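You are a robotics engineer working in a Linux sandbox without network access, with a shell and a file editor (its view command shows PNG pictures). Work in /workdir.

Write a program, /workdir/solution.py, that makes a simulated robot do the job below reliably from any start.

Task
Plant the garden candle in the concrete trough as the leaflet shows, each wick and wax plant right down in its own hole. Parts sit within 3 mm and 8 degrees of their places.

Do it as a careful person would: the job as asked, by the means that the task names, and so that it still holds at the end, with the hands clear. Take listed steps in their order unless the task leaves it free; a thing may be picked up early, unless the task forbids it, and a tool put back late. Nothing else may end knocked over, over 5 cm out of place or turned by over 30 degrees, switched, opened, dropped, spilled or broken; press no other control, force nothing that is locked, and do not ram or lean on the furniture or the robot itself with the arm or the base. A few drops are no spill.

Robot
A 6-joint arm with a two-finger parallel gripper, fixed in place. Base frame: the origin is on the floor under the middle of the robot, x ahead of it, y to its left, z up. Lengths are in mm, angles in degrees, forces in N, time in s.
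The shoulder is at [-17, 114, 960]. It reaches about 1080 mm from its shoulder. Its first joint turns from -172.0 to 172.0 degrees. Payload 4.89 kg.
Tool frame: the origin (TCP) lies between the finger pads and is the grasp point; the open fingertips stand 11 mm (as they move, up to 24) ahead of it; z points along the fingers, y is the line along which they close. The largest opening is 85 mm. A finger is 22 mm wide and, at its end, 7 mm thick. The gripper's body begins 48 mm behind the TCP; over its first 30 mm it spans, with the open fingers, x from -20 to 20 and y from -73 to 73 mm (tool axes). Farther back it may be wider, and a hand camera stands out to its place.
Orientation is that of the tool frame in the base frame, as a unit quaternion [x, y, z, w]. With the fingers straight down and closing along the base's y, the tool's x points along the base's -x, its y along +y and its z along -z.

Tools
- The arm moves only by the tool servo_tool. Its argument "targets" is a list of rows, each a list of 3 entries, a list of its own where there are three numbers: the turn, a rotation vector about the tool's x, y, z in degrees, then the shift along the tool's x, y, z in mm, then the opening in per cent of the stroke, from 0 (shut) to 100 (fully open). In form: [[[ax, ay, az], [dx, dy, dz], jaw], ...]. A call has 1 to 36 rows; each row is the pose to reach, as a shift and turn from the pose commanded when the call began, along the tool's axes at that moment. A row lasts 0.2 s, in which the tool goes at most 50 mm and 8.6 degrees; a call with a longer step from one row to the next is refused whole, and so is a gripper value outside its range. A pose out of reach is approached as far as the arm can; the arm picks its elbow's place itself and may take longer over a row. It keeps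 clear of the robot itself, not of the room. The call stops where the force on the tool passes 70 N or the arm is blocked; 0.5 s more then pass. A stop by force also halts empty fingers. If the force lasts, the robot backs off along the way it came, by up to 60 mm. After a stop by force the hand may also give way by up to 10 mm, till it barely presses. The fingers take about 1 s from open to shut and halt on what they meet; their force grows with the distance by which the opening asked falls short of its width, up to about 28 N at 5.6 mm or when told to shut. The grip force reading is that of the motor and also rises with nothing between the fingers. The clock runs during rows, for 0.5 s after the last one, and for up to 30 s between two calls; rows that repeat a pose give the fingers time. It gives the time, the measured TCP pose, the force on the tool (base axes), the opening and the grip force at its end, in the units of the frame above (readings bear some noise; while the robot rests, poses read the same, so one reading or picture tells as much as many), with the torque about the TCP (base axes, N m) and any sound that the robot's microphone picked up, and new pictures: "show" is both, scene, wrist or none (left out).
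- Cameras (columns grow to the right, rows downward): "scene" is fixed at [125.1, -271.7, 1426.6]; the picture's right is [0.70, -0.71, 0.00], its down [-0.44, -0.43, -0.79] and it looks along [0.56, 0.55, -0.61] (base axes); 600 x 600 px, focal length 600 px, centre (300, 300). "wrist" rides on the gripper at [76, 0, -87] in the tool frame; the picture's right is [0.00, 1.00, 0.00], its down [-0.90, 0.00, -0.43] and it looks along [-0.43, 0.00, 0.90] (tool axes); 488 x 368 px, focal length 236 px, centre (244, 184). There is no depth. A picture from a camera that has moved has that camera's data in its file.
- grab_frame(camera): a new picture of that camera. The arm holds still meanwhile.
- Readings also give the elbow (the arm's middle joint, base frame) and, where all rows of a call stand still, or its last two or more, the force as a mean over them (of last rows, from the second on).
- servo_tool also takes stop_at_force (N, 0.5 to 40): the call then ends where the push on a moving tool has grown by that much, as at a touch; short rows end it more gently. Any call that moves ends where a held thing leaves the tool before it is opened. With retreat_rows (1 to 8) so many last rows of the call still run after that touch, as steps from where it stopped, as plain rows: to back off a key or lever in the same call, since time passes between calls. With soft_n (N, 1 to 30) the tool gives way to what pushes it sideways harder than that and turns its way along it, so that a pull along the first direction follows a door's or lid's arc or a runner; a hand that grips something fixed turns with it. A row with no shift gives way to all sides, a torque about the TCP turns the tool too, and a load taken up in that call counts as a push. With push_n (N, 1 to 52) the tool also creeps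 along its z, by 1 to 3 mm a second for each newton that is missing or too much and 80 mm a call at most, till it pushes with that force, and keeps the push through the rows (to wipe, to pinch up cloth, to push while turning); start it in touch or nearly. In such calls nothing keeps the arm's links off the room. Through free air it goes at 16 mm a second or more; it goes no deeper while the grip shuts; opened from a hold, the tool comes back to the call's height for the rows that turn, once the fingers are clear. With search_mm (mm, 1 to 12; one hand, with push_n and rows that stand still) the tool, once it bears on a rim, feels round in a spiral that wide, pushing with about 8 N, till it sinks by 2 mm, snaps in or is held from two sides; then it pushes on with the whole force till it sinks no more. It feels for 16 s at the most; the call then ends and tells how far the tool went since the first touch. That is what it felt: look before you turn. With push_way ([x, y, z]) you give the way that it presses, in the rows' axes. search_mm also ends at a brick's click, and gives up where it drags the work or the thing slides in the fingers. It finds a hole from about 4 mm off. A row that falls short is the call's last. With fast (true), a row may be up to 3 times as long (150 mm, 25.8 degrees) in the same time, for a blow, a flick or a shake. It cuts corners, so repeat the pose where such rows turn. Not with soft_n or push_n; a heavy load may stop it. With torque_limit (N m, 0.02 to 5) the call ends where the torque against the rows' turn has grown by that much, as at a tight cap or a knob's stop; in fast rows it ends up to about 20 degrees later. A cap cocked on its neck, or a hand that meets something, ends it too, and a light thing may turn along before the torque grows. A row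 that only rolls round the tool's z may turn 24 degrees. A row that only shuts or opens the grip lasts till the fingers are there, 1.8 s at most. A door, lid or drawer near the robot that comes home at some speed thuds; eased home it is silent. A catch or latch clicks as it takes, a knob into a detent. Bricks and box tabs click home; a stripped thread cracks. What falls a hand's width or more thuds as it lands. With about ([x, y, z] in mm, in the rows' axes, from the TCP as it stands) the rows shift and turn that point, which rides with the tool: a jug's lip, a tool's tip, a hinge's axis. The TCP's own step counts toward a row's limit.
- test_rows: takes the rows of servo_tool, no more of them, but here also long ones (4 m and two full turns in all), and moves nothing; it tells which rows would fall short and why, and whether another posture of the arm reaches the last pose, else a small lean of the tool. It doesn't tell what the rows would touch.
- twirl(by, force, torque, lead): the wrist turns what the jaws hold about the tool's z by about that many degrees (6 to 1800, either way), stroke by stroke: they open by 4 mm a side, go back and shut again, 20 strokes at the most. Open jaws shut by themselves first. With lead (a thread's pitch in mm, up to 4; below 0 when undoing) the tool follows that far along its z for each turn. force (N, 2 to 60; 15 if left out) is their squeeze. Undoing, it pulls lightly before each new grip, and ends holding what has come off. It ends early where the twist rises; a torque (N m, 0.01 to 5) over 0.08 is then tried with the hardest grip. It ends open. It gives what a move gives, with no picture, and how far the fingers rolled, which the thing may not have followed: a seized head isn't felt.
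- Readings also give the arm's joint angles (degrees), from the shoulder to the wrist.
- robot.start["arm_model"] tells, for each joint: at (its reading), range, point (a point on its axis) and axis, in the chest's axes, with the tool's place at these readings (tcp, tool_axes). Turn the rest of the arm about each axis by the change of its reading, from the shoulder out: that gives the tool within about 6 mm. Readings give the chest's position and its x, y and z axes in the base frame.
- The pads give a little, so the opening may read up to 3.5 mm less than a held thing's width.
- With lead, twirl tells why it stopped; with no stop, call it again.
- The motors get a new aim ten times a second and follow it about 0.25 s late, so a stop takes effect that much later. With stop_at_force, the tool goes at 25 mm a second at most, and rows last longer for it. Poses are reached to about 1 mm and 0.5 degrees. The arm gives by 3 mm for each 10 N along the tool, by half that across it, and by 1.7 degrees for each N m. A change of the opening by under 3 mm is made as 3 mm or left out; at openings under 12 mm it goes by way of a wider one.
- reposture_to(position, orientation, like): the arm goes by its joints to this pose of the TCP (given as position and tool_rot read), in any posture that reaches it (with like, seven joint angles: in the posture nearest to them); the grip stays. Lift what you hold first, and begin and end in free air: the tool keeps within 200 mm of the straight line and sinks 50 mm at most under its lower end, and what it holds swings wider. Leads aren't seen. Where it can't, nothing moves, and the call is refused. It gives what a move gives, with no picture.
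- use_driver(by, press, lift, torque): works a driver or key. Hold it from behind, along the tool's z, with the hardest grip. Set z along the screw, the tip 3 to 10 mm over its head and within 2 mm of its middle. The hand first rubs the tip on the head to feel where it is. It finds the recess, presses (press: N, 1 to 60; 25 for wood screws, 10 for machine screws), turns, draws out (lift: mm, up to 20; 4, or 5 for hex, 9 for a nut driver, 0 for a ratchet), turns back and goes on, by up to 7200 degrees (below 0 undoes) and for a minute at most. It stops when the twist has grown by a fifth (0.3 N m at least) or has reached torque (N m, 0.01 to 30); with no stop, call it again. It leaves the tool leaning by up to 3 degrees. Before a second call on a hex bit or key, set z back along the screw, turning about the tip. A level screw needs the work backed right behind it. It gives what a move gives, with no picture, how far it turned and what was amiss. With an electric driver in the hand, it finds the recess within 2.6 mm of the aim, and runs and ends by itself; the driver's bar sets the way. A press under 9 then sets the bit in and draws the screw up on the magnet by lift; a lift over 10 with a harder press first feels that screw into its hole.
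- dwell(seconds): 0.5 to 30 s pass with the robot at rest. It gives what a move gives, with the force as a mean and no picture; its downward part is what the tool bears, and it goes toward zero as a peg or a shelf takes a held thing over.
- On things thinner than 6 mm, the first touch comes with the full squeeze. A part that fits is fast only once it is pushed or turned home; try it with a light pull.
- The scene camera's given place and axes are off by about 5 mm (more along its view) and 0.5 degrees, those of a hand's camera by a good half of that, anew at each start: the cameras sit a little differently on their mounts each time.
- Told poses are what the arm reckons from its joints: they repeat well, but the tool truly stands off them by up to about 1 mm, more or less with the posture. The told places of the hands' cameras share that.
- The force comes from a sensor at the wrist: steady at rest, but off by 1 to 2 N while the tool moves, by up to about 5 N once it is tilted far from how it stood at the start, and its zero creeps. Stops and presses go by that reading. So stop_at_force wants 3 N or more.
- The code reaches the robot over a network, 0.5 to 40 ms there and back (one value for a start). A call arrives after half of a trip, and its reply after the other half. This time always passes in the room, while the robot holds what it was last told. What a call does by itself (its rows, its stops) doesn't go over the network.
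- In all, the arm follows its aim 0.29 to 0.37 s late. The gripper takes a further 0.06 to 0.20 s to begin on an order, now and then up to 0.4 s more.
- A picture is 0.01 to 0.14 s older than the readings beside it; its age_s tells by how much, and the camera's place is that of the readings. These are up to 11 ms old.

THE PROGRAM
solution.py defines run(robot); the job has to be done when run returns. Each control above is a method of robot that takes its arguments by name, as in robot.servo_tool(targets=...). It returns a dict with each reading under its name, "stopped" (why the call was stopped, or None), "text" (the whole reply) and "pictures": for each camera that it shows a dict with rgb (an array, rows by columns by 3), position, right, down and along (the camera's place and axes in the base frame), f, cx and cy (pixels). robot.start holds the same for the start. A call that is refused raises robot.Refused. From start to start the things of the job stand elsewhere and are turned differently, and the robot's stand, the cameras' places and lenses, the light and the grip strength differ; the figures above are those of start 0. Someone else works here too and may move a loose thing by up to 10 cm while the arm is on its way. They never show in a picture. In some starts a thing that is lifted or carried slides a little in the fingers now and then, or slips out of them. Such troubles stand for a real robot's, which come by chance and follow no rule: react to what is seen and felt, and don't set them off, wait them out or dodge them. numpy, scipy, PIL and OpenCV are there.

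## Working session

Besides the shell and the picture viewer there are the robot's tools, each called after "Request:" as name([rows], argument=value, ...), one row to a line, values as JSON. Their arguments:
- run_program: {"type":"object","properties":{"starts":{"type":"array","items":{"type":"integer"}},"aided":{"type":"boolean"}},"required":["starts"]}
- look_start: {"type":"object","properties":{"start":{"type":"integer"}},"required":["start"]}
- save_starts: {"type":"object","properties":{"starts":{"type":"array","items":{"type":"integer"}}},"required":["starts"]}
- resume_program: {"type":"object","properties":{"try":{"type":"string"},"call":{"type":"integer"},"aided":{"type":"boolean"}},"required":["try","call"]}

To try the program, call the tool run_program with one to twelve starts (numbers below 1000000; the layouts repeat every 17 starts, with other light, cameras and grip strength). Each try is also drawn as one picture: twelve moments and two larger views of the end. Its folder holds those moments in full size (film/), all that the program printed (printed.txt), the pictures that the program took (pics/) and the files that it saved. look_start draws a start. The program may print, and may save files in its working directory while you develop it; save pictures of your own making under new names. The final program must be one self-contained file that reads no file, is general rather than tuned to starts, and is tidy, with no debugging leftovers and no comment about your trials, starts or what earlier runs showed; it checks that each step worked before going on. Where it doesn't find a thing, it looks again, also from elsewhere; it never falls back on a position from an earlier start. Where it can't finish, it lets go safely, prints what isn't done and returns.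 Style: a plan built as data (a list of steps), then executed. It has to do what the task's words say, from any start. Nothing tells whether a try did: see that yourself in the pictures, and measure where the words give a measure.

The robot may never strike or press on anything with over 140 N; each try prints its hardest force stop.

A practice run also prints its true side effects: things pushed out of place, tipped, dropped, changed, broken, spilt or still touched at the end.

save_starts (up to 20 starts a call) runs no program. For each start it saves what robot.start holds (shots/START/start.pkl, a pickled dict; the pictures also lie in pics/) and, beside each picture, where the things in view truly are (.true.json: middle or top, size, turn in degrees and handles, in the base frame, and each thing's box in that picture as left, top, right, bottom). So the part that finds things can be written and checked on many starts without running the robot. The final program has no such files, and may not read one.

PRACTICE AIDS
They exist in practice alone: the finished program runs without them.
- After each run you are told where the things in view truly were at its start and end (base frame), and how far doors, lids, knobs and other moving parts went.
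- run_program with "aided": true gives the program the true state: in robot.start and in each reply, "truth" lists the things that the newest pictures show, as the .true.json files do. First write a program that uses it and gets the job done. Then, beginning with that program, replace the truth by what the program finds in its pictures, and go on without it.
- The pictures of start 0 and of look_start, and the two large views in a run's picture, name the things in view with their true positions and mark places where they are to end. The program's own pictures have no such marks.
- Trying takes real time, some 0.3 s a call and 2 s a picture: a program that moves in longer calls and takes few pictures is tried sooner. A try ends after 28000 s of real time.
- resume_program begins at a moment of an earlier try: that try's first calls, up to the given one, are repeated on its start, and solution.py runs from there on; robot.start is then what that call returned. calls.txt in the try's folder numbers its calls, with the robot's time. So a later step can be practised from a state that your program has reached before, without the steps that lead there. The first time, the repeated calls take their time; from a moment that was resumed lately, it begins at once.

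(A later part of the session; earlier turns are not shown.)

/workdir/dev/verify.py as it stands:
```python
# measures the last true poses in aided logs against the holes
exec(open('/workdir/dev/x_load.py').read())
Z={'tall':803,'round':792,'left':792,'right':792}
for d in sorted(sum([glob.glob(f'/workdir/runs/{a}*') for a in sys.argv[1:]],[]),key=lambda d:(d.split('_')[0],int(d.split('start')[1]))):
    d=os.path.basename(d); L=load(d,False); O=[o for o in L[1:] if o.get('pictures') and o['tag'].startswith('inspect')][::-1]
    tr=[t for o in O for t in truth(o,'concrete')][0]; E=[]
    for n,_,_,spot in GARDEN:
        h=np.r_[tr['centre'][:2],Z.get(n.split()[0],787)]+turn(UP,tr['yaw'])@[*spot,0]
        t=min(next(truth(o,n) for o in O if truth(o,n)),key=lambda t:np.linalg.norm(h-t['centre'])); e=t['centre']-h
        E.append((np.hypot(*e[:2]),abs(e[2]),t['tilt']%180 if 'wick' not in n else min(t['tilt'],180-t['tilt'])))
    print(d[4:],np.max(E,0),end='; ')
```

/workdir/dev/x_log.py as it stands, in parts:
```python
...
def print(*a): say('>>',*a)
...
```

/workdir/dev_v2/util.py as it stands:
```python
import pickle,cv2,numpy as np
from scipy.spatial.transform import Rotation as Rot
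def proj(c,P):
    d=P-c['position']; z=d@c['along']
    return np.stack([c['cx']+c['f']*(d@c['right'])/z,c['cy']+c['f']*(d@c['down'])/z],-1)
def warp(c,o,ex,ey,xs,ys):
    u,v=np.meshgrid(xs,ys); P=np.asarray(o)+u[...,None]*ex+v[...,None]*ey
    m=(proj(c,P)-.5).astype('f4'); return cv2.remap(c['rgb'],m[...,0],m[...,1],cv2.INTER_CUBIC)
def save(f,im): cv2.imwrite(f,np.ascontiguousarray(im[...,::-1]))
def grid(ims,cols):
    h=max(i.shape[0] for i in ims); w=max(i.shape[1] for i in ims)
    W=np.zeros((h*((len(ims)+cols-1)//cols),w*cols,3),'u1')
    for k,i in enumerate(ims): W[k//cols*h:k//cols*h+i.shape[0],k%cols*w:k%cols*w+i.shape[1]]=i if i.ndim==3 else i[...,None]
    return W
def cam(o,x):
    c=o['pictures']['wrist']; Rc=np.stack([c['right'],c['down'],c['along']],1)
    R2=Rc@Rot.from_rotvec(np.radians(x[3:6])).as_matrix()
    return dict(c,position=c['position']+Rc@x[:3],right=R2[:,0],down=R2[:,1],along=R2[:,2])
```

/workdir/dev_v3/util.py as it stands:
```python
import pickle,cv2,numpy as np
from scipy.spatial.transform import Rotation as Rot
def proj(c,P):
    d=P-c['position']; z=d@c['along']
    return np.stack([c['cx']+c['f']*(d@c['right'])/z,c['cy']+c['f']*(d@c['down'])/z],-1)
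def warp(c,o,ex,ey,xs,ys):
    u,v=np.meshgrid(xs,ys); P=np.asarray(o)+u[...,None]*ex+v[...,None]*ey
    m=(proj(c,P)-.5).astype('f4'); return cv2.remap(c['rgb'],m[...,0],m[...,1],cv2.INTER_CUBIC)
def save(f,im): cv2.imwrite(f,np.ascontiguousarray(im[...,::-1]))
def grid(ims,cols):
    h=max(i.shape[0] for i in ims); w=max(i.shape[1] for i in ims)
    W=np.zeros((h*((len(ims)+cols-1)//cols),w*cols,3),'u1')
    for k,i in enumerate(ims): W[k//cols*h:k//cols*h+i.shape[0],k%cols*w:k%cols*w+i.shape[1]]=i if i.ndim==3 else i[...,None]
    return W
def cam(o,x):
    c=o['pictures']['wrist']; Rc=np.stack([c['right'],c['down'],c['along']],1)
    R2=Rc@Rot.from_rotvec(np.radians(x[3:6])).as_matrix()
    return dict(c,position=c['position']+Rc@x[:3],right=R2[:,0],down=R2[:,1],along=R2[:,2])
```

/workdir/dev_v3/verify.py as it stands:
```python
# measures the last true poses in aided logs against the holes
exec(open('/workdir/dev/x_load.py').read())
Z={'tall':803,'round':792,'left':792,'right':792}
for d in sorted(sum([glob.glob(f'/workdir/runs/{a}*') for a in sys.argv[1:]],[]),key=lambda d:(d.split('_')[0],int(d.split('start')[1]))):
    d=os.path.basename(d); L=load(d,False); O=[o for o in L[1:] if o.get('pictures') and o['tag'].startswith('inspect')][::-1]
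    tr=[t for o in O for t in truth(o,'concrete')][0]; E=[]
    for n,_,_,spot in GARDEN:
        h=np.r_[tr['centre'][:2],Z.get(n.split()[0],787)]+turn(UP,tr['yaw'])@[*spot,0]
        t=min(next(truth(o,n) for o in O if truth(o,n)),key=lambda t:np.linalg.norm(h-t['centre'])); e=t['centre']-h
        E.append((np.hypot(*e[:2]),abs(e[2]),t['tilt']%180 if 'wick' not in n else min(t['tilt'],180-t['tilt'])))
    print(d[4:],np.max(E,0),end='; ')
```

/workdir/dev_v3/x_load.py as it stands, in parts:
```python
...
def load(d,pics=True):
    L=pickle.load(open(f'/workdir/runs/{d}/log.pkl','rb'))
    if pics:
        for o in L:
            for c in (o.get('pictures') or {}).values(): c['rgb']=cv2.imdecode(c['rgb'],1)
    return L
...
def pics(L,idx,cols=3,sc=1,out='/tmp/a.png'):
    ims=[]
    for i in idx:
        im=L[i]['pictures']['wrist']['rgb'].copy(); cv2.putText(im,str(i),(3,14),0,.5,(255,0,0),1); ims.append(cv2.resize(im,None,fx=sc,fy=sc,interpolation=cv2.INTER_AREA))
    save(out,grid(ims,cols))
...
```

Request:
run_program(starts=[2,5,8,9,10,13,14,15,29], aided=true)

```text
start 2: the program ran to its end; ended at 793 s after 301 calls; force stops 0; side effects: none; picture: runs/019_start2/film.png
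truly, at the start (base frame, mm): concrete candle trough middle [679.0, 255.0, 763.0], turned -76.0 degrees; tall wax cactus middle [588.0, 86.0, 775.0], turned 55.0 degrees; purple wax rosette middle [601.0, 12.0, 759.0], turned -138.0 degrees; round wax cactus middle [693.0, 605.0, 764.0], turned -54.0 degrees; orange wax rosette middle [514.0, 524.0, 759.0], turned -11.0 degrees; pink wax bloom middle [513.0, 233.0, 759.0], turned 163.0 degrees; teal wax rosette middle [827.0, -158.0, 760.0], turned 4.0 degrees; yellow wax bloom middle [598.0, 562.0, 759.0], turned 115.0 degrees; wooden tube wick middle [658.0, 494.0, 771.0], turned -90.0 degrees; wooden tube wick middle [658.0, 436.0, 771.0], turned -90.0 degrees; plant board middle [658.0, 465.0, 750.0], turned -90.0 degrees; garden candle leaflet middle [886.0, 336.0, 873.0], turned -90.0 degrees
truly, at the end (base frame, mm): concrete candle trough middle [679.0, 255.0, 763.0], turned -76.0 degrees; tall wax cactus middle [686.0, 339.0, 803.0], turned 73.0 degrees; purple wax rosette middle [698.0, 288.0, 787.0], turned 45.0 degrees; round wax cactus middle [711.0, 236.0, 792.0], turned 37.0 degrees; orange wax rosette middle [724.0, 185.0, 787.0], turned -157.0 degrees; pink wax bloom middle [631.0, 340.0, 787.0], turned -106.0 degrees; teal wax rosette middle [654.0, 250.0, 787.0], turned -179.0 degrees; yellow wax bloom middle [676.0, 159.0, 787.0], turned 72.0 degrees; wooden tube wick middle [654.0, 298.0, 792.0], turned -120.0 degrees; wooden tube wick middle [677.0, 206.0, 792.0], turned -105.0 degrees; plant board middle [658.0, 465.0, 750.0], turned -90.0 degrees
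truly, parts that move: brown carton left bottom flap turns from 90 (shut) to 0 (open) degrees: 0 at the start, 0 to 0 on the way, 0 at the end; brown carton front bottom flap turns from 90 (shut) to 0 (open) degrees: 0 at the start, 0 to 0 on the way, 0 at the end; brown carton left top flap turns from 90 (shut) to 0 (open) degrees: 0 at the start, 0 to 0 on the way, 0 at the end; brown carton left wall turns from 90 (shut) to 0 (open) degrees: 2 at the start, 2 to 2 on the way, 2 at the end; brown carton front top flap turns from 90 (shut) to 0 (open) degrees: 0 at the start, 0 to 0 on the way, 0 at the end; brown carton back top flap turns from 90 (shut) to 0 (open) degrees: 0 at the start, 0 to 0 on the way, 0 at the end
>> All wicks and plants are in their holes.

start 5: the program ran to its end; ended at 990 s after 364 calls; force stops 0; side effects: none; picture: runs/019_start5/film.png
truly, at the start (base frame, mm): concrete candle trough middle [713.0, 207.0, 763.0], turned -79.0 degrees; tall wax cactus middle [790.0, 28.0, 775.0], turned 53.0 degrees; purple wax rosette middle [533.0, 184.0, 759.0], turned -36.0 degrees; round wax cactus middle [524.0, 313.0, 764.0], turned 25.0 degrees; orange wax rosette middle [715.0, 532.0, 759.0], turned 176.0 degrees; pink wax bloom middle [515.0, -75.0, 759.0], turned 35.0 degrees; teal wax rosette middle [525.0, 37.0, 759.0], turned 169.0 degrees; yellow wax bloom middle [636.0, 519.0, 759.0], turned 81.0 degrees; wooden tube wick middle [658.0, 444.0, 771.0], turned -90.0 degrees; wooden tube wick middle [658.0, 386.0, 771.0], turned -90.0 degrees; plant board middle [658.0, -35.0, 750.0], turned -90.0 degrees; blue taper box middle [598.0, -200.0, 753.0], turned 2.0 degrees; pink melt box middle [573.0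, -285.0, 757.0], turned -4.0 degrees; garden candle leaflet middle [946.0, 120.0, 873.0], turned -89.0 degrees
truly, at the end (base frame, mm): concrete candle trough middle [713.0, 207.0, 763.0], turned -79.0 degrees; tall wax cactus middle [723.0, 290.0, 803.0], turned 113.0 degrees; purple wax rosette middle [734.0, 239.0, 787.0], turned -20.0 degrees; round wax cactus middle [745.0, 186.0, 792.0], turned 70.0 degrees; orange wax rosette middle [755.0, 134.0, 787.0], turned 146.0 degrees; pink wax bloom middle [668.0, 293.0, 787.0], turned 140.0 degrees; teal wax rosette middle [687.0, 202.0, 787.0], turned 0.0 degrees; yellow wax bloom middle [705.0, 111.0, 787.0], turned -134.0 degrees; wooden tube wick middle [689.0, 250.0, 792.0], turned -105.0 degrees; plant board middle [658.0, 415.0, 750.0], turned -90.0 degrees; plant board middle [658.0, -35.0, 750.0], turned -90.0 degrees
truly, parts that move: brown carton left top flap turns from 90 (shut) to 0 (open) degrees: 0 at the start, 0 to 0 on the way, 0 at the end; brown carton left wall turns from 90 (shut) to 0 (open) degrees: 2 at the start, 2 to 2 on the way, 2 at the end; brown carton left bottom flap turns from 90 (shut) to 0 (open) degrees: 0 at the start, 0 to 0 on the way, 0 at the end
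>> All wicks and plants are in their holes.

start 8: the program ran to its end; ended at 885 s after 328 calls; force stops 0; side effects: none; picture: runs/019_start8/film.png
truly, at the start (base frame, mm): concrete candle trough middle [664.0, 317.0, 763.0], turned 179.0 degrees; tall wax cactus middle [790.0, 95.0, 775.0], turned 12.0 degrees; purple wax rosette middle [663.0, 209.0, 759.0], turned 173.0 degrees; round wax cactus middle [696.0, 135.0, 764.0], turned 28.0 degrees; orange wax rosette middle [518.0, 473.0, 759.0], turned -29.0 degrees; pink wax bloom middle [523.0, 204.0, 759.0], turned 27.0 degrees; teal wax rosette middle [552.0, 115.0, 759.0], turned -111.0 degrees; yellow wax bloom middle [881.0, 496.0, 758.0], turned 83.0 degrees; wooden tube wick middle [716.0, 516.0, 771.0], turned -97.0 degrees; wooden tube wick middle [709.0, 458.0, 771.0], turned -97.0 degrees
truly, at the end (base frame, mm): concrete candle trough middle [664.0, 317.0, 763.0], turned 179.0 degrees; tall wax cactus middle [744.0, 288.0, 803.0], turned 38.0 degrees; purple wax rosette middle [691.0, 290.0, 787.0], turned 95.0 degrees; round wax cactus middle [637.0, 290.0, 792.0], turned 73.0 degrees; orange wax rosette middle [584.0, 292.0, 787.0], turned 16.0 degrees; pink wax bloom middle [758.0, 341.0, 787.0], turned -123.0 degrees; teal wax rosette middle [665.0, 343.0, 787.0], turned -151.0 degrees; yellow wax bloom middle [572.0, 345.0, 787.0], turned -150.0 degrees; wooden tube wick middle [618.0, 332.0, 792.0], turned -98.0 degrees; wooden tube wick middle [712.0, 330.0, 792.0], turned -110.0 degrees; plant board middle [658.0, 15.0, 750.0], turned -90.0 degrees
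truly, parts that move: brown carton left bottom flap turns from 90 (shut) to 0 (open) degrees: 0 at the start, 0 to 0 on the way, 0 at the end; brown carton front bottom flap turns from 90 (shut) to 0 (open) degrees: 0 at the start, 0 to 0 on the way, 0 at the end; brown carton left top flap turns from 90 (shut) to 0 (open) degrees: 0 at the start, 0 to 0 on the way, 0 at the end; brown carton left wall turns from 90 (shut) to 0 (open) degrees: 2 at the start, 2 to 2 on the way, 2 at the end
>> All wicks and plants are in their holes.

start 9: the program ran to its end; ended at 795 s after 305 calls; force stops 0; side effects: none; picture: runs/019_start9/film.png
truly, at the start (base frame, mm): concrete candle trough middle [700.0, 236.0, 763.0], turned -172.0 degrees; tall wax cactus middle [880.0, 11.0, 752.0], turned 88.0 degrees; purple wax rosette middle [615.0, -13.0, 759.0], turned -104.0 degrees; round wax cactus middle [610.0, 561.0, 764.0], turned 180.0 degrees; orange wax rosette middle [775.0, 554.0, 759.0], turned -91.0 degrees; pink wax bloom middle [691.0, 88.0, 766.0], turned 93.0 degrees; teal wax rosette middle [557.0, 57.0, 759.0], turned -176.0 degrees; yellow wax bloom middle [586.0, 445.0, 759.0], turned -11.0 degrees; wooden tube wick middle [740.0, 440.0, 771.0], turned -92.0 degrees; wooden tube wick middle [738.0, 382.0, 771.0], turned -92.0 degrees; plant board middle [749.0, 57.0, 750.0], turned -92.0 degrees; blue taper box middle [648.0, -100.0, 753.0], turned 2.0 degrees; pink melt box middle [623.0, -185.0, 757.0], turned -4.0 degrees
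truly, at the end (base frame, mm): concrete candle trough middle [700.0, 236.0, 763.0], turned -172.0 degrees; tall wax cactus middle [782.0, 222.0, 803.0], turned -166.0 degrees; purple wax rosette middle [730.0, 214.0, 787.0], turned -105.0 degrees; round wax cactus middle [677.0, 206.0, 792.0], turned 165.0 degrees; orange wax rosette middle [625.0, 198.0, 787.0], turned -45.0 degrees; pink wax bloom middle [788.0, 275.0, 787.0], turned 119.0 degrees; teal wax rosette middle [696.0, 263.0, 787.0], turned -76.0 degrees; yellow wax bloom middle [604.0, 248.0, 787.0], turned 18.0 degrees; wooden tube wick middle [651.0, 243.0, 792.0], turned -106.0 degrees; wooden tube wick middle [744.0, 257.0, 792.0], turned -86.0 degrees
truly, parts that move: brown carton left bottom flap turns from 90 (shut) to 0 (open) degrees: 0 at the start, 0 to 0 on the way, 0 at the end; brown carton front bottom flap turns from 90 (shut) to 0 (open) degrees: 0 at the start, 0 to 0 on the way, 0 at the end; brown carton left wall turns from 90 (shut) to 0 (open) degrees: 2 at the start, 2 to 2 on the way, 2 at the end; brown carton left top flap turns from 90 (shut) to 0 (open) degrees: 0 at the start, 0 to 0 on the way, 0 at the end
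>> All wicks and plants are in their holes.

start 10: the program ran to its end; ended at 874 s after 323 calls; force stops 0; side effects: none; picture: runs/019_start10/film.png
truly, at the start (base frame, mm): concrete candle trough middle [706.0, 215.0, 763.0], turned -91.0 degrees; tall wax cactus middle [610.0, 243.0, 775.0], turned -18.0 degrees; purple wax rosette middle [504.0, 220.0, 759.0], turned 170.0 degrees; round wax cactus middle [610.0, 617.0, 764.0], turned -60.0 degrees; orange wax rosette middle [531.0, 397.0, 759.0], turned -16.0 degrees; pink wax bloom middle [584.0, -103.0, 758.0], turned 24.0 degrees; teal wax rosette middle [585.0, 316.0, 759.0], turned -27.0 degrees; yellow wax bloom middle [724.0, 360.0, 759.0], turned -174.0 degrees; wooden tube wick middle [665.0, 482.0, 771.0], turned -91.0 degrees; wooden tube wick middle [664.0, 424.0, 771.0], turned -91.0 degrees
truly, at the end (base frame, mm): concrete candle trough middle [706.0, 215.0, 763.0], turned -91.0 degrees; tall wax cactus middle [734.0, 295.0, 803.0], turned -18.0 degrees; purple wax rosette middle [733.0, 242.0, 787.0], turned 165.0 degrees; round wax cactus middle [733.0, 187.0, 792.0], turned -105.0 degrees; orange wax rosette middle [733.0, 134.0, 787.0], turned -61.0 degrees; pink wax bloom middle [681.0, 308.0, 787.0], turned 0.0 degrees; teal wax rosette middle [680.0, 215.0, 787.0], turned -177.0 degrees; yellow wax bloom middle [679.0, 122.0, 787.0], turned 150.0 degrees; wooden tube wick middle [692.0, 168.0, 792.0], turned -122.0 degrees; wooden tube wick middle [693.0, 262.0, 792.0], turned -104.0 degrees; plant board middle [586.0, -3.0, 750.0], turned -77.0 degrees; plant board middle [664.0, 453.0, 750.0], turned -91.0 degrees
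truly, parts that move: brown carton left bottom flap turns from 90 (shut) to 0 (open) degrees: 0 at the start, 0 to 0 on the way, 0 at the end; brown carton front bottom flap turns from 90 (shut) to 0 (open) degrees: 0 at the start, 0 to 0 on the way, 0 at the end; brown carton left top flap turns from 90 (shut) to 0 (open) degrees: 0 at the start, 0 to 0 on the way, 0 at the end; brown carton left wall turns from 90 (shut) to 0 (open) degrees: 2 at the start, 2 to 2 on the way, 2 at the end; brown carton front top flap turns from 90 (shut) to 0 (open) degrees: 0 at the start, 0 to 0 on the way, 0 at the end
>> All wicks and plants are in their holes.

start 13: the program ran to its end; ended at 833 s after 314 calls; force stops 0; side effects: none; picture: runs/019_start13/film.png
truly, at the start (base frame, mm): concrete candle trough middle [723.0, 309.0, 763.0], turned -91.0 degrees; tall wax cactus middle [844.0, 280.0, 775.0], turned 103.0 degrees; purple wax rosette middle [582.0, 134.0, 759.0], turned -144.0 degrees; round wax cactus middle [581.0, 349.0, 764.0], turned -66.0 degrees; orange wax rosette middle [566.0, 425.0, 759.0], turned -118.0 degrees; pink wax bloom middle [592.0, -56.0, 758.0], turned 86.0 degrees; teal wax rosette middle [739.0, -50.0, 760.0], turned 137.0 degrees; yellow wax bloom middle [880.0, 622.0, 759.0], turned 107.0 degrees; wooden tube wick middle [711.0, 541.0, 771.0], turned -89.0 degrees; wooden tube wick middle [711.0, 483.0, 771.0], turned -89.0 degrees; plant board middle [728.0, 57.0, 750.0], turned -102.0 degrees; blue taper box middle [648.0, -100.0, 753.0], turned 2.0 degrees; pink melt box middle [623.0, -185.0, 757.0], turned -4.0 degrees; white votive box middle [808.0, -155.0, 760.0], turned -82.0 degrees
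truly, at the end (base frame, mm): concrete candle trough middle [723.0, 309.0, 763.0], turned -91.0 degrees; tall wax cactus middle [751.0, 388.0, 803.0], turned 118.0 degrees; purple wax rosette middle [751.0, 335.0, 787.0], turned -9.0 degrees; round wax cactus middle [750.0, 281.0, 792.0], turned -81.0 degrees; orange wax rosette middle [749.0, 229.0, 787.0], turned -147.0 degrees; pink wax bloom middle [699.0, 402.0, 787.0], turned 149.0 degrees; teal wax rosette middle [697.0, 309.0, 787.0], turned -75.0 degrees; yellow wax bloom middle [696.0, 216.0, 787.0], turned 107.0 degrees; wooden tube wick middle [710.0, 356.0, 792.0], turned -105.0 degrees; wooden tube wick middle [709.0, 262.0, 792.0], turned -30.0 degrees; plant board middle [728.0, 57.0, 750.0], turned -102.0 degrees
truly, parts that move: brown carton left bottom flap turns from 90 (shut) to 0 (open) degrees: 0 at the start, 0 to 0 on the way, 0 at the end; brown carton front bottom flap turns from 90 (shut) to 0 (open) degrees: 0 at the start, 0 to 0 on the way, 0 at the end; brown carton left wall turns from 90 (shut) to 0 (open) degrees: 2 at the start, 2 to 2 on the way, 2 at the end; brown carton left top flap turns from 90 (shut) to 0 (open) degrees: 0 at the start, 0 to 0 on the way, 0 at the end
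>> All wicks and plants are in their holes.

start 14: the program ran to its end; ended at 800 s after 309 calls; force stops 0; side effects: none; picture: runs/019_start14/film.png
truly, at the start (base frame, mm): concrete candle trough middle [612.0, 228.0, 763.0], turned -33.0 degrees; tall wax cactus middle [519.0, 56.0, 775.0], turned 22.0 degrees; purple wax rosette middle [825.0, -43.0, 760.0], turned 156.0 degrees; round wax cactus middle [775.0, 536.0, 764.0], turned 43.0 degrees; orange wax rosette middle [671.0, 555.0, 759.0], turned 45.0 degrees; pink wax bloom middle [503.0, -34.0, 759.0], turned -48.0 degrees; teal wax rosette middle [617.0, -82.0, 759.0], turned 72.0 degrees; yellow wax bloom middle [518.0, 555.0, 759.0], turned 123.0 degrees; wooden tube wick middle [643.0, 461.0, 771.0], turned -96.0 degrees; wooden tube wick middle [636.0, 403.0, 771.0], turned -96.0 degrees; plant board middle [639.0, 432.0, 750.0], turned -96.0 degrees
truly, at the end (base frame, mm): concrete candle trough middle [612.0, 228.0, 763.0], turned -33.0 degrees; tall wax cactus middle [560.0, 294.0, 803.0], turned 52.0 degrees; purple wax rosette middle [604.0, 265.0, 787.0], turned 105.0 degrees; round wax cactus middle [649.0, 235.0, 792.0], turned 134.0 degrees; orange wax rosette middle [694.0, 206.0, 787.0], turned 45.0 degrees; pink wax bloom middle [520.0, 257.0, 787.0], turned 31.0 degrees; teal wax rosette middle [597.0, 206.0, 787.0], turned 117.0 degrees; yellow wax bloom middle [675.0, 155.0, 787.0], turned 32.0 degrees; wooden tube wick middle [644.0, 191.0, 792.0], turned -127.0 degrees; wooden tube wick middle [565.0, 242.0, 792.0], turned -141.0 degrees; plant board middle [639.0, 432.0, 750.0], turned -96.0 degrees; plant board middle [658.0, 15.0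, 750.0], turned -90.0 degrees
truly, parts that move: brown carton left bottom flap turns from 90 (shut) to 0 (open) degrees: 0 at the start, 0 to 0 on the way, 0 at the end; brown carton front bottom flap turns from 90 (shut) to 0 (open) degrees: 0 at the start, 0 to 0 on the way, 0 at the end; brown carton left top flap turns from 90 (shut) to 0 (open) degrees: 0 at the start, 0 to 0 on the way, 0 at the end; brown carton left wall turns from 90 (shut) to 0 (open) degrees: 2 at the start, 2 to 2 on the way, 2 at the end; brown carton front top flap turns from 90 (shut) to 0 (open) degrees: 0 at the start, 0 to 0 on the way, 0 at the end
>> All wicks and plants are in their holes.

start 15: the program ran to its end; ended at 931 s after 346 calls; force stops 0; side effects: none; picture: runs/019_start15/film.png
truly, at the start (base frame, mm): concrete candle trough middle [605.0, 393.0, 763.0], turned -165.0 degrees; tall wax cactus middle [692.0, 216.0, 775.0], turned 171.0 degrees; purple wax rosette middle [516.0, 229.0, 759.0], turned 67.0 degrees; round wax cactus middle [724.0, 667.0, 764.0], turned -103.0 degrees; orange wax rosette middle [574.0, 694.0, 759.0], turned -102.0 degrees; pink wax bloom middle [444.0, 66.0, 758.0], turned 83.0 degrees; teal wax rosette middle [666.0, 13.0, 759.0], turned -90.0 degrees; yellow wax bloom middle [723.0, 533.0, 759.0], turned -54.0 degrees; wooden tube wick middle [608.0, 594.0, 771.0], turned -90.0 degrees; wooden tube wick middle [608.0, 536.0, 771.0], turned -90.0 degrees; plant board middle [608.0, 115.0, 750.0], turned -90.0 degrees
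truly, at the end (base frame, mm): concrete candle trough middle [605.0, 393.0, 763.0], turned -165.0 degrees; tall wax cactus middle [689.0, 388.0, 803.0], turned 126.0 degrees; purple wax rosette middle [638.0, 375.0, 787.0], turned -60.0 degrees; round wax cactus middle [586.0, 361.0, 792.0], turned 0.0 degrees; orange wax rosette middle [535.0, 347.0, 787.0], turned -58.0 degrees; pink wax bloom middle [688.0, 442.0, 787.0], turned 60.0 degrees; teal wax rosette middle [598.0, 419.0, 787.0], turned 0.0 degrees; yellow wax bloom middle [509.0, 395.0, 787.0], turned 104.0 degrees; wooden tube wick middle [556.0, 395.0, 792.0], turned -90.0 degrees; wooden tube wick middle [647.0, 419.0, 792.0], turned -105.0 degrees; plant board middle [608.0, 115.0, 750.0], turned -90.0 degrees; blue taper box middle [548.0, -50.0, 753.0], turned 2.0 degrees
truly, parts that move: brown carton left bottom flap turns from 90 (shut) to 0 (open) degrees: 0 at the start, 0 to 0 on the way, 0 at the end; brown carton front bottom flap turns from 90 (shut) to 0 (open) degrees: 0 at the start, 0 to 0 on the way, 0 at the end; brown carton left wall turns from 90 (shut) to 0 (open) degrees: 2 at the start, 2 to 2 on the way, 2 at the end; brown carton left top flap turns from 90 (shut) to 0 (open) degrees: 0 at the start, 0 to 0 on the way, 0 at the end; brown carton front top flap turns from 90 (shut) to 0 (open) degrees: 0 at the start, 0 to 0 on the way, 0 at the end
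>> All wicks and plants are in their holes.

start 29: the program ran to its end; ended at 910 s after 334 calls; force stops 0; side effects: none; picture: runs/019_start29/film.png
truly, at the start (base frame, mm): concrete candle trough middle [544.0, 302.0, 763.0], turned 97.0 degrees; tall wax cactus middle [542.0, -16.0, 752.0], turned -13.0 degrees; purple wax rosette middle [414.0, 311.0, 759.0], turned -6.0 degrees; round wax cactus middle [661.0, 409.0, 764.0], turned -104.0 degrees; orange wax rosette middle [437.0, 603.0, 759.0], turned -35.0 degrees; pink wax bloom middle [441.0, 23.0, 759.0], turned -56.0 degrees; teal wax rosette middle [639.0, 201.0, 760.0], turned 162.0 degrees; yellow wax bloom middle [682.0, 618.0, 759.0], turned 17.0 degrees; wooden tube wick middle [558.0, 544.0, 771.0], turned -90.0 degrees; wooden tube wick middle [558.0, 486.0, 771.0], turned -90.0 degrees; plant board middle [605.0, 71.0, 750.0], turned -102.0 degrees; garden candle leaflet middle [818.0, 292.0, 873.0], turned -90.0 degrees; blue taper box middle [498.0, -100.0, 753.0], turned 2.0 degrees; plant board middle [558.0, 515.0, 750.0], turned -90.0 degrees; white votive box middle [658.0, -155.0, 760.0], turned -82.0 degrees
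truly, at the end (base frame, mm): concrete candle trough middle [539.0, 304.0, 763.0], turned 96.0 degrees; tall wax cactus middle [521.0, 222.0, 803.0], turned 116.0 degrees; purple wax rosette middle [516.0, 274.0, 787.0], turned 114.0 degrees; round wax cactus middle [510.0, 327.0, 792.0], turned 150.0 degrees; orange wax rosette middle [504.0, 381.0, 787.0], turned -170.0 degrees; pink wax bloom middle [575.0, 214.0, 787.0], turned 33.0 degrees; teal wax rosette middle [565.0, 307.0, 787.0], turned 136.0 degrees; yellow wax bloom middle [555.0, 399.0, 787.0], turned 1.0 degrees; wooden tube wick middle [548.0, 352.0, 792.0], turned -92.0 degrees; wooden tube wick middle [558.0, 259.0, 792.0], turned 120.0 degrees; plant board middle [605.0, 71.0, 750.0], turned -102.0 degrees; plant board middle [558.0, 515.0, 750.0], turned -90.0 degrees; blue taper box middle [498.0, -100.0, 753.0], turned 2.0 degrees; garden candle leaflet middle [818.0, 292.0, 873.0], turned -90.0 degrees
truly, parts that move: brown carton left bottom flap turns from 90 (shut) to 0 (open) degrees: 0 at the start, 0 to 0 on the way, 0 at the end; brown carton left wall turns from 90 (shut) to 0 (open) degrees: 2 at the start, 2 to 2 on the way, 2 at the end; brown carton left top flap turns from 90 (shut) to 0 (open) degrees: 0 at the start, 0 to 0 on the way, 0 at the end; brown carton front top flap turns from 90 (shut) to 0 (open) degrees: 0 at the start, 0 to 0 on the way, 0 at the end
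>> All wicks and plants are in their holes.
```

```bash
cd /workdir && export OMP_NUM_THREADS=1 && python dev/rep.py 019; python dev/verify.py 019
```

```text
019_start2 302 calls 793.3 s press -0.8 -0.5 OK | #22 teal 138 rest 90 drift 2.2; #28 DROP teal rosette; #112 DROP orange rosette; #149 DROP purple rosette; #227 teal 45 ; #233 DROP teal rosette; #242 teal 136 rest 48; #257 teal 46 
019_start5 365 calls 989.7 s press -0.4 0.2 OK | #155 DROP yellow bloom; #162 yellow 91 rest 62; #177 yellow 59 ; #189 search yellow [-0.7, -0.4, -10.0] 3s; #208 DROP teal rosette; #217 teal 179 rest 90; #233 teal 89 ; #241 DROP teal rosette; #249 teal 179 rest 135; #264 teal 138 rest 90; #278 teal 88 ; #286 DROP teal rosette; #295 teal 135 DRAW; #305 teal 91 rest 48; #321 teal 46 
019_start8 329 calls 885.5 s press -1.0 0.6 OK | #72 DROP tall cactus; #109 DROP round cactus; #118 round 121 ; #127 DROP round cactus; #135 round 90 ; #142 DROP round cactus; #151 round 121 DRAW; #163 round 86 ends rest 90; #178 round 87 ; #224 purple 45 ; #246 yellow 131 rest 90; #261 yellow 89 
019_start9 306 calls 794.9 s press -0.4 -0.1 OK | #63 tall 89 ; #136 DROP purple rosette; #144 purple 179 rest 135; #160 purple 135 rest 90; #174 purple 90 rest 48; #189 purple 47 ; #195 DROP purple rosette; #202 purple 86 ; #210 DROP purple rosette; #218 purple 47 
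019_start10 324 calls 874.2 s press -1.1 -0.8 OK | #52 DROP left wick; #152 DROP purple rosette; #162 purple 115 rest 90; #169 DROP purple rosette; #177 purple 133 rest 90; #191 purple 88 ; #213 yellow 113 rest 90; #228 yellow 85 ; #236 DROP yellow bloom; #243 yellow 52 ; #264 pink 129 rest 90; #279 pink 87 
019_start13 315 calls 832.6 s press -0.6 -0.0 OK | #31 DROP left wick; #69 DROP right wick; #78 right wick 90 ; #85 DROP right wick; #93 right wick 90 ; #99 DROP right wick; #107 right wick 90 ; #217 teal 133 rest 90; #232 teal 87 ; #255 pink 131 rest 90; #269 pink 87 
019_start14 310 calls 800.4 s press -0.7 -0.3 OK | #65 purple 135 rest 90; #81 purple 89 ; #174 DROP yellow bloom; #234 DROP pink bloom; #242 pink 179 rest 131; #258 pink 130 rest 90; #273 pink 90 ; #280 DROP pink bloom; #287 pink 49 
019_start15 347 calls 930.9 s press -0.5 -0.1 OK | #74 DROP round cactus; #83 round 86 rest 90; #99 round 87 ; #172 DROP purple rosette; #179 purple 135 rest 90; #193 purple 89 ; #200 DROP purple rosette; #207 purple 53 ; #232 yellow 89 rest 62; #246 yellow 48 ; #253 DROP yellow bloom; #262 yellow 52 ; #273 search yellow [0.4, 0.1, -10.5] 3s; #286 pink 130 rest 90; #300 pink 88 ; #312 search pink b [-2.7, 2.4, -12.7] 6s
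019_start29 335 calls 909.9 s press -1.1 -0.7 OK | #52 DROP left wick; #59 left wick 90 ; #70 F[ 0. 11.  8.] insert; #82 tall 88 ; #110 DROP round cactus; #119 round 124 rest 90; #133 round 89 ; #140 DROP round cactus; #151 round 77 ends rest 90; #168 round 88 ; #174 DROP round cactus; #183 round 105 ; #251 teal 135 rest 90; #267 teal 90 
start2 [1.6 0.  0. ]; start5 [1.3 0.  0. ]; start8 [1.2 0.  0. ]; start9 [1.4 0.  0. ]; start10 [2. 0. 0.]; start13 [1.3 0.  0. ]; start14 [0.9 0.  0. ]; start15 [0.8 0.  0. ]; start29 [1.1 0.  0. ]; 
```

```bash
cd /workdir && export OMP_NUM_THREADS=1 && sed -n '/^#52 /,/^#80 /p' runs/019_start29/trace.txt | cut -c1-190; cat dev/x_load.py; python - <<'EOF'
exec(open('/workdir/dev/x_load.py').read())
L=load('019_start29',False)
for i,o in enumerate(L[:100]):
    if o.get('pictures') and o.get('truth') and i>45:
        t=[(x['name'][:6],np.round(x['centre'],1).tolist(),x.get('turn')) for x in o['truth'] if 'trough' in x['name'] or 'wick' in x['name']]
        print(i,t,np.round(o['state']['fix'][0],1))
EOF
```

```text
#52 left w insert/find_hole/look_at t 151.4 cpu 0.3 [544.2, 291.0, 852.4] tilt 8 F [-0.2, 0.6, -0.1] w 14.8   
>> DROP left wick
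#53 left w insert/find_hole/look_at t 152.4 cpu 0.0 [544.2, 291.0, 852.4] tilt 8 F [-0.3, 0.2, 0.0] w 0.0 P  
>> left wick: it slipped from the fingers
#54 left w leads/look_over/look_at t 157.5 cpu 0.1 [510.1, 311.3, 986.9] tilt 5 F [0.3, 0.2, -0.2] w 0.0 P  
#55 left w leads/look_over/look_at t 162.1 cpu 0.1 [614.2, 201.2, 959.5] tilt 29 F [-0.3, -0.1, -0.3] w 0.0 P  
#56 left w examine/close_views/look_at t 164.9 cpu 0.6 [510.5, 290.0, 862.5] tilt 3 F [0.3, 0.1, -0.2] w 0.0 P  
#57 left w bring/examine/close_views t 167.5 cpu 0.1 [510.7, 289.9, 862.6] tilt 3 F [0.3, 0.0, -0.4] w 0.0 P  
#58 left w examine/close_views/look_at t 172.2 cpu 0.2 [497.6, 308.4, 861.9] tilt 37 F [-0.3, 1.4, -0.3] w 0.0 P  
#59 left w examine/close_views/look_at t 177.4 cpu 0.4 [571.2, 256.1, 823.0] tilt 55 F [0.6, -0.2, 0.8] w 0.0 P  
>> move left wick [522.3 309.2 785.7] tilt 90.0 k 151  rest None
#60 left w bring/shift/pick t 182.4 cpu 1.6 [552.1, 265.6, 839.9] tilt 44 F [0.7, -0.5, -0.1] w 20.8 P  
#61 left w bring/shift/pick t 183.4 cpu 0.1 [544.1, 275.0, 828.8] tilt 44 F [0.7, -0.5, 0.0] w 20.8   
#62 left w bring/shift/pick t 185.2 cpu 0.0 [533.0, 291.4, 807.2] tilt 44 F [0.5, -0.3, 0.4] w 20.8   
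#63 left w bring/shift/pick t 186.1 cpu 0.0 [533.5, 292.3, 808.5] tilt 44 F [0.4, -0.7, -0.2] w 20.8   
#64 left w bring/shift/pick t 187.3 cpu 0.0 [534.0, 292.2, 808.4] tilt 44 F [0.6, -0.8, -0.1] w 8.0   
#65 left w bring/shift/pick t 188.8 cpu 0.0 [533.6, 292.4, 843.0] tilt 44 F [0.1, -0.2, -0.8] w 8.0   
#66 left w insert/find_hole/look_at t 193.3 cpu 0.3 [592.3, 289.4, 849.2] tilt 27 F [0.1, 0.3, -0.2] w 8.0 P  
#67 left w bring/shift/insert t 197.6 cpu 0.2 [563.1, 278.4, 847.8] tilt 44 F [-0.7, 0.6, -0.7] w 8.0   
#68 left w bring/shift/insert t 198.4 cpu 0.0 [563.7, 279.3, 839.7] tilt 44 F [-0.4, 1.1, -0.3] w 8.0   
#69 left w bring/shift/insert t 201.8 cpu 0.0 [563.6, 278.2, 812.7] tilt 45 F [-0.7, 2.1, 0.0] w 8.0   
#70 left w bring/shift/insert t 204.1 cpu 0.0 [563.5, 282.4, 805.2] tilt 45 F [0.4, 10.8, 7.8] w 0.0   
#71 left w shift/insert/let_go t 206.4 cpu 0.0 [563.2, 283.3, 805.5] tilt 45 F [0.0, 0.7, 0.5] w 7.6   
#72 left w shift/insert/let_go t 208.3 cpu 0.0 [563.4, 310.7, 832.9] tilt 45 F [-0.8, 0.4, -1.4] w 8.0   
#73 left w bring/press_home/reach_over t 211.2 cpu 0.0 [564.1, 256.3, 898.6] tilt 0 F [-0.1, 0.4, -0.3] w 0.0 P  
#74 left w bring/press_home/feel_down t 212.3 cpu 0.0 [562.6, 256.9, 855.4] tilt 0 F [0.4, 0.0, 0.1] w 0.0   
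#75 left w bring/press_home/feel_down t 214.9 cpu 0.0 [564.0, 256.7, 841.3] tilt 0 F [0.1, 0.2, 0.2] w 0.0  stopped in row 10: the force on the tool changed by as much as was ask 
#76 left w persist/bring/press_home t 217.1 cpu 0.0 [564.9, 257.2, 841.1] tilt 0 F [-0.6, -1.2, 14.0] w 0.0   
>> press height -1.1
#77 left w persist/bring/press_home t 218.6 cpu 0.0 [562.8, 256.7, 880.6] tilt 0 F [0.4, -0.3, -0.8] w 0.0   
#78 tall c examine/close_views/look_at t 221.2 cpu 0.2 [520.7, -32.7, 830.9] tilt 3 F [0.3, 0.1, -0.2] w 0.0 P  
#79 tall c bring/examine/close_views t 223.8 cpu 0.2 [520.8, -32.5, 830.9] tilt 3 F [0.5, 0.4, -0.5] w 0.0 P  
#80 tall c examine/close_views/look_at t 228.8 cpu 0.2 [523.5, -34.1, 821.4] tilt 27 F [-0.1, 0.4, -0.2] w 0.0   
import sys,time,glob,re,os; sys.path.insert(0,'/workdir/dev')
from util import *
exec(open('/workdir/dev/_all.py').read())
np.set_printoptions(linewidth=220,suppress=True,precision=1)
def load(d,pics=True):
    L=pickle.load(open(f'/workdir/runs/{d}/log.pkl','rb'))
    if pics:
        for o in L:
            for c in (o.get('pictures') or {}).values(): c['rgb']=cv2.imdecode(c['rgb'],1)
    return L
class Dummy:
    def __init__(s,o): s.start=o; s.Refused=KeyError
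def job_at(L,i):
    J=Job(Dummy(L[0]),[Part(*r) for r in GARDEN]); st=L[i]['state']; J.arm.note(L[i]); J.arm.opening=st['opening']
    J.camera.mount=st['mount']; J.camera.gains=st['gains']; J.scene.front,J.scene.left=st['edges']
    for f,p in zip(J.scene.sought,st['fix']): f.pose=p
    for p,(f,a,pl) in zip(J.parts,st['parts']): p.foot,p.axis,p.planted=f,a,pl
    return J
def part(J,n): return [p for p in J.parts if p.name.startswith(n)][0]
def truth(o,n): return [t for t in o.get('truth') or [] if 'size' in t and n.split()[-1 if 'wick' in n else 0] in t['name'] and 'box' not in t['name']]
def pics(L,idx,cols=3,sc=1,out='/tmp/a.png'):
    ims=[]
    for i in idx:
        im=L[i]['pictures']['wrist']['rgb'].copy(); cv2.putText(im,str(i),(3,14),0,.5,(255,0,0),1); ims.append(cv2.resize(im,None,fx=sc,fy=sc,interpolation=cv2.INTER_AREA))
    save(out,grid(ims,cols))
def overlay(J,P,views,poses=()):
    ims=[]
    for v in views:
        im=v.rgb.astype('u1').copy(); m=v.layer(P.colour)>0
        im[(cv2.dilate(m.astype('u1'),np.ones((3,3)))>0)&~m]=(255,255,0)
        for (f,a),c in zip([(P.foot,P.axis)]+list(poses),[(255,0,0),(0,0,255)]):
            px=v.project(f+P.outline.points@frame_about(a).T)[0]; cv2.polylines(im,[cv2.convexHull((px*16).astype('i4'))],True,c,1,cv2.LINE_AA,4)
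        c=np.clip(v.project(P.centre)[0].astype(int),[80,80],[408,288]); ims.append(cv2.resize(im[c[1]-80:c[1]+80,c[0]-80:c[0]+80],None,fx=2,fy=2))
    return ims
46 [('concre', [544.0, 302.0, 763.0], None), ('wooden', [553.0, 351.0, 792.0], None), ('wooden', [558.0, 486.0, 771.0], None)] [543.4 301.9  96.3]
53 [('concre', [544.0, 302.0, 763.0], None), ('wooden', [553.0, 351.0, 792.0], None), ('wooden', [522.0, 309.0, 785.0], None)] [543.4 301.9  96.3]
54 [('concre', [544.0, 302.0, 763.0], None), ('wooden', [553.0, 351.0, 792.0], None), ('wooden', [522.0, 309.0, 785.0], None)] [543.4 301.9  96.3]
55 [('concre', [544.0, 302.0, 763.0], None), ('wooden', [553.0, 351.0, 792.0], None), ('wooden', [522.0, 309.0, 785.0], None)] [543.4 301.9  96.3]
56 [('concre', [544.0, 302.0, 763.0], None), ('wooden', [553.0, 351.0, 792.0], None), ('wooden', [522.0, 309.0, 785.0], None)] [543.4 301.9  96.3]
57 [('concre', [544.0, 302.0, 763.0], None), ('wooden', [553.0, 351.0, 792.0], None), ('wooden', [522.0, 309.0, 785.0], None)] [543.4 301.9  96.3]
58 [('concre', [544.0, 302.0, 763.0], None), ('wooden', [553.0, 351.0, 792.0], None), ('wooden', [522.0, 309.0, 785.0], None)] [543.4 301.9  96.3]
59 [('concre', [544.0, 302.0, 763.0], None), ('wooden', [553.0, 351.0, 792.0], None), ('wooden', [522.0, 309.0, 785.0], None)] [543.4 301.9  96.3]
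60 [('concre', [544.0, 302.0, 763.0], None), ('wooden', [553.0, 351.0, 792.0], None), ('wooden', [522.0, 309.0, 785.0], None)] [543.4 301.9  96.3]
66 [('concre', [544.0, 302.0, 763.0], None), ('wooden', [553.0, 351.0, 792.0], None), ('wooden', [593.0, 275.0, 822.0], None)] [543.4 301.9  96.3]
73 [('concre', [544.0, 302.0, 763.0], None), ('wooden', [553.0, 350.0, 792.0], None), ('wooden', [563.0, 257.0, 792.0], None)] [543.9 302.   96.2]
78 [('concre', [544.0, 302.0, 763.0], None), ('wooden', [553.0, 350.0, 792.0], None), ('wooden', [563.0, 257.0, 792.0], None)] [543.9 302.   96.2]
79 [('concre', [544.0, 302.0, 763.0], None), ('wooden', [553.0, 350.0, 792.0], None), ('wooden', [563.0, 257.0, 792.0], None)] [543.9 302.   96.2]
81 [('concre', [544.0, 302.0, 763.0], None), ('wooden', [553.0, 350.0, 792.0], None), ('wooden', [563.0, 257.0, 792.0], None)] [543.9 302.   96.2]
82 [('concre', [544.0, 302.0, 763.0], None), ('wooden', [553.0, 350.0, 792.0], None), ('wooden', [563.0, 257.0, 792.0], None)] [543.9 302.   96.2]
83 [('concre', [544.0, 302.0, 763.0], None), ('wooden', [553.0, 350.0, 792.0], None), ('wooden', [563.0, 257.0, 792.0], None)] [543.9 302.   96.2]
88 [('concre', [544.0, 302.0, 763.0], None), ('wooden', [553.0, 350.0, 792.0], None), ('wooden', [563.0, 257.0, 792.0], None)] [543.9 302.   96.2]
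95 [('concre', [544.0, 302.0, 763.0], None), ('wooden', [553.0, 350.0, 792.0], None), ('wooden', [563.0, 257.0, 792.0], None)] [543.6 302.3  96.5]
```

```bash
cd /workdir && export OMP_NUM_THREADS=1 && python - <<'EOF'
exec(open('/workdir/dev/x_load.py').read())
L=load('019_start29',False); prev=None
for i,o in enumerate(L):
    if o.get('pictures') and o.get('truth'):
        t=[x['centre'] for x in o['truth'] if 'trough' in x['name']]
        if t and t[0]!=prev: print(i,t,o.get('tag'),o.get('part')); prev=t[0]
EOF
```

```text
0 [[544.0, 302.0, 763.0]] None None
197 [[539.0, 304.0, 763.0]] plant/persist/bring/press_home/reach_over round cactus
```

```bash
cd /workdir && export OMP_NUM_THREADS=1 && sed -n '/^#174 /,/^#204 /p' runs/019_start29/trace.txt | cut -c1-190; python - <<'EOF'
exec(open('/workdir/dev/x_load.py').read())
L=load('019_start29')
for i in range(174,200):
    o=L[i]
    if o.get('pictures'): print(i,[(x['name'][:6],x['centre']) for x in o['truth'] if 'trough' in x['name'] or 'round' in x['name']])
pics(L,[i for i in range(181,200) if L[i].get('pictures')][:6])
EOF
```

```text
#174 round  insert/find_hole/look_at t 499.9 cpu 0.3 [520.3, 384.4, 835.9] tilt 35 F [-0.3, 0.0, -0.6] w 40.0   
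>> DROP round cactus
#175 round  insert/find_hole/look_at t 501.5 cpu 0.0 [520.3, 384.4, 835.9] tilt 35 F [-0.1, 0.3, -0.7] w 0.0 P  
>> round cactus: it slipped from the fingers
#176 round  leads/look_over/look_at t 506.4 cpu 0.1 [535.1, 408.8, 928.7] tilt 16 F [-0.1, -0.3, -1.2] w 0.0   
#177 round  leads/look_over/look_at t 509.7 cpu 0.0 [540.8, 418.2, 986.9] tilt 5 F [0.5, 0.0, -1.0] w 0.0 P  
#178 round  leads/look_over/look_at t 512.2 cpu 0.1 [540.5, 251.3, 947.3] tilt 37 F [0.4, -0.3, 0.0] w 0.0 P  
#179 round  examine/close_views/look_at t 515.2 cpu 0.5 [492.1, 304.5, 877.3] tilt 3 F [0.4, -0.6, -1.1] w 0.0 P  
#180 round  bring/examine/close_views t 517.8 cpu 0.2 [492.1, 304.4, 877.3] tilt 3 F [0.2, -0.5, -0.9] w 0.0 P  
#181 round  examine/close_views/look_at t 522.6 cpu 0.2 [484.9, 295.9, 859.6] tilt 22 F [0.2, 0.1, 0.1] w 0.0   
#182 round  examine/close_views/look_at t 526.6 cpu 0.0 [496.9, 289.3, 873.3] tilt 40 F [0.3, -0.6, -0.6] w 0.0 P  
#183 round  examine/close_views/look_at t 531.9 cpu 0.4 [467.1, 332.0, 871.6] tilt 40 F [-0.3, 0.9, 0.7] w 0.0 P  
>> move round cactus [503.7 325.1 799. ] tilt 105.0 k 32  rest None
#184 round  bring/shift/pick t 538.3 cpu 1.6 [539.2, 306.5, 848.1] tilt 39 F [0.3, -0.6, -0.7] w 47.6 P  
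#185 round  bring/shift/pick t 539.3 cpu 0.1 [530.1, 310.7, 835.6] tilt 39 F [0.2, -0.3, -0.3] w 47.2   
#186 round  bring/shift/pick t 541.1 cpu 0.0 [512.3, 320.2, 812.9] tilt 39 F [0.7, -0.7, -0.3] w 47.2   
#187 round  bring/shift/pick t 542.0 cpu 0.0 [512.9, 318.6, 812.9] tilt 39 F [0.5, 0.1, -0.5] w 47.6   
#188 round  bring/shift/pick t 543.2 cpu 0.0 [512.9, 318.7, 812.9] tilt 39 F [0.6, -0.5, -0.8] w 34.0   
#189 round  bring/shift/pick t 544.7 cpu 0.0 [512.9, 318.7, 848.1] tilt 39 F [0.4, -0.5, -1.3] w 34.0   
#190 round  insert/find_hole/look_at t 549.4 cpu 0.3 [508.9, 385.1, 836.4] tilt 35 F [-0.3, 0.9, -0.6] w 34.0 P  
#191 round  bring/shift/insert t 554.4 cpu 0.1 [499.8, 334.1, 836.4] tilt 67 F [-1.0, 1.5, -0.1] w 34.0   
#192 round  bring/shift/insert t 555.2 cpu 0.0 [499.7, 333.8, 826.9] tilt 67 F [-0.8, 2.1, -0.2] w 34.0   
#193 round  bring/shift/insert t 558.5 cpu 0.0 [499.2, 333.9, 803.9] tilt 67 F [-1.5, 1.6, -0.4] w 34.0  stopped in row 13: the force on the tool changed by as much as was ask 
#194 round  bring/shift/insert t 560.8 cpu 0.0 [499.7, 333.9, 799.5] tilt 68 F [-3.9, 1.3, 13.5] w 34.0   
#195 round  shift/insert/let_go t 562.3 cpu 0.0 [499.9, 334.1, 799.7] tilt 68 F [0.4, 2.3, 0.7] w 42.4   
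#196 round  shift/insert/let_go t 563.9 cpu 0.0 [463.6, 353.6, 811.5] tilt 67 F [-0.5, 1.5, -0.5] w 42.8   
#197 round  bring/press_home/reach_over t 565.2 cpu 0.1 [470.4, 361.8, 878.5] tilt 67 F [-0.9, 1.4, -0.2] w 0.0 P  
#198 round  bring/press_home/feel_down t 570.1 cpu 0.0 [514.4, 325.5, 853.9] tilt 0 F [-0.4, 0.2, -0.7] w 0.0   
#199 round  bring/press_home/feel_down t 572.6 cpu 0.0 [514.4, 326.0, 839.5] tilt 0 F [0.5, 0.0, 0.0] w 0.0  stopped in row 10: the force on the tool changed by as much as was ask 
#200 round  persist/bring/press_home t 574.9 cpu 0.0 [514.3, 326.1, 839.4] tilt 0 F [-3.5, -1.5, 14.0] w 0.0   
>> press height -0.8
#201 round  persist/bring/press_home t 576.3 cpu 0.0 [513.7, 325.3, 879.1] tilt 0 F [0.2, 0.3, -1.3] w 0.0   
#202 orange examine/close_views/look_at t 578.9 cpu 0.1 [439.5, 580.8, 841.9] tilt 3 F [0.5, -0.1, -0.6] w 0.0 P  
#203 orange bring/examine/close_views t 581.5 cpu 0.2 [439.6, 580.7, 841.9] tilt 3 F [0.5, -0.1, -0.3] w 0.0 P  
#204 orange examine/close_views/look_at t 587.0 cpu 0.2 [418.3, 589.1, 836.6] tilt 37 F [-0.1, 0.8, 0.8] w 0.0 P  
175 [('concre', [544.0, 302.0, 763.0]), ('round ', [501.0, 325.0, 799.0])]
177 [('concre', [544.0, 302.0, 763.0]), ('round ', [501.0, 325.0, 799.0])]
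178 [('concre', [544.0, 302.0, 763.0]), ('round ', [501.0, 325.0, 799.0])]
179 [('concre', [544.0, 302.0, 763.0]), ('round ', [501.0, 325.0, 799.0])]
180 [('concre', [544.0, 302.0, 763.0]), ('round ', [501.0, 325.0, 799.0])]
182 [('concre', [544.0, 302.0, 763.0]), ('round ', [501.0, 325.0, 799.0])]
183 [('concre', [544.0, 302.0, 763.0]), ('round ', [501.0, 325.0, 799.0])]
184 [('concre', [544.0, 302.0, 763.0]), ('round ', [501.0, 325.0, 799.0])]
190 [('concre', [544.0, 302.0, 763.0]), ('round ', [514.0, 375.0, 822.0])]
197 [('concre', [539.0, 304.0, 763.0]), ('round ', [510.0, 327.0, 792.0])]
```

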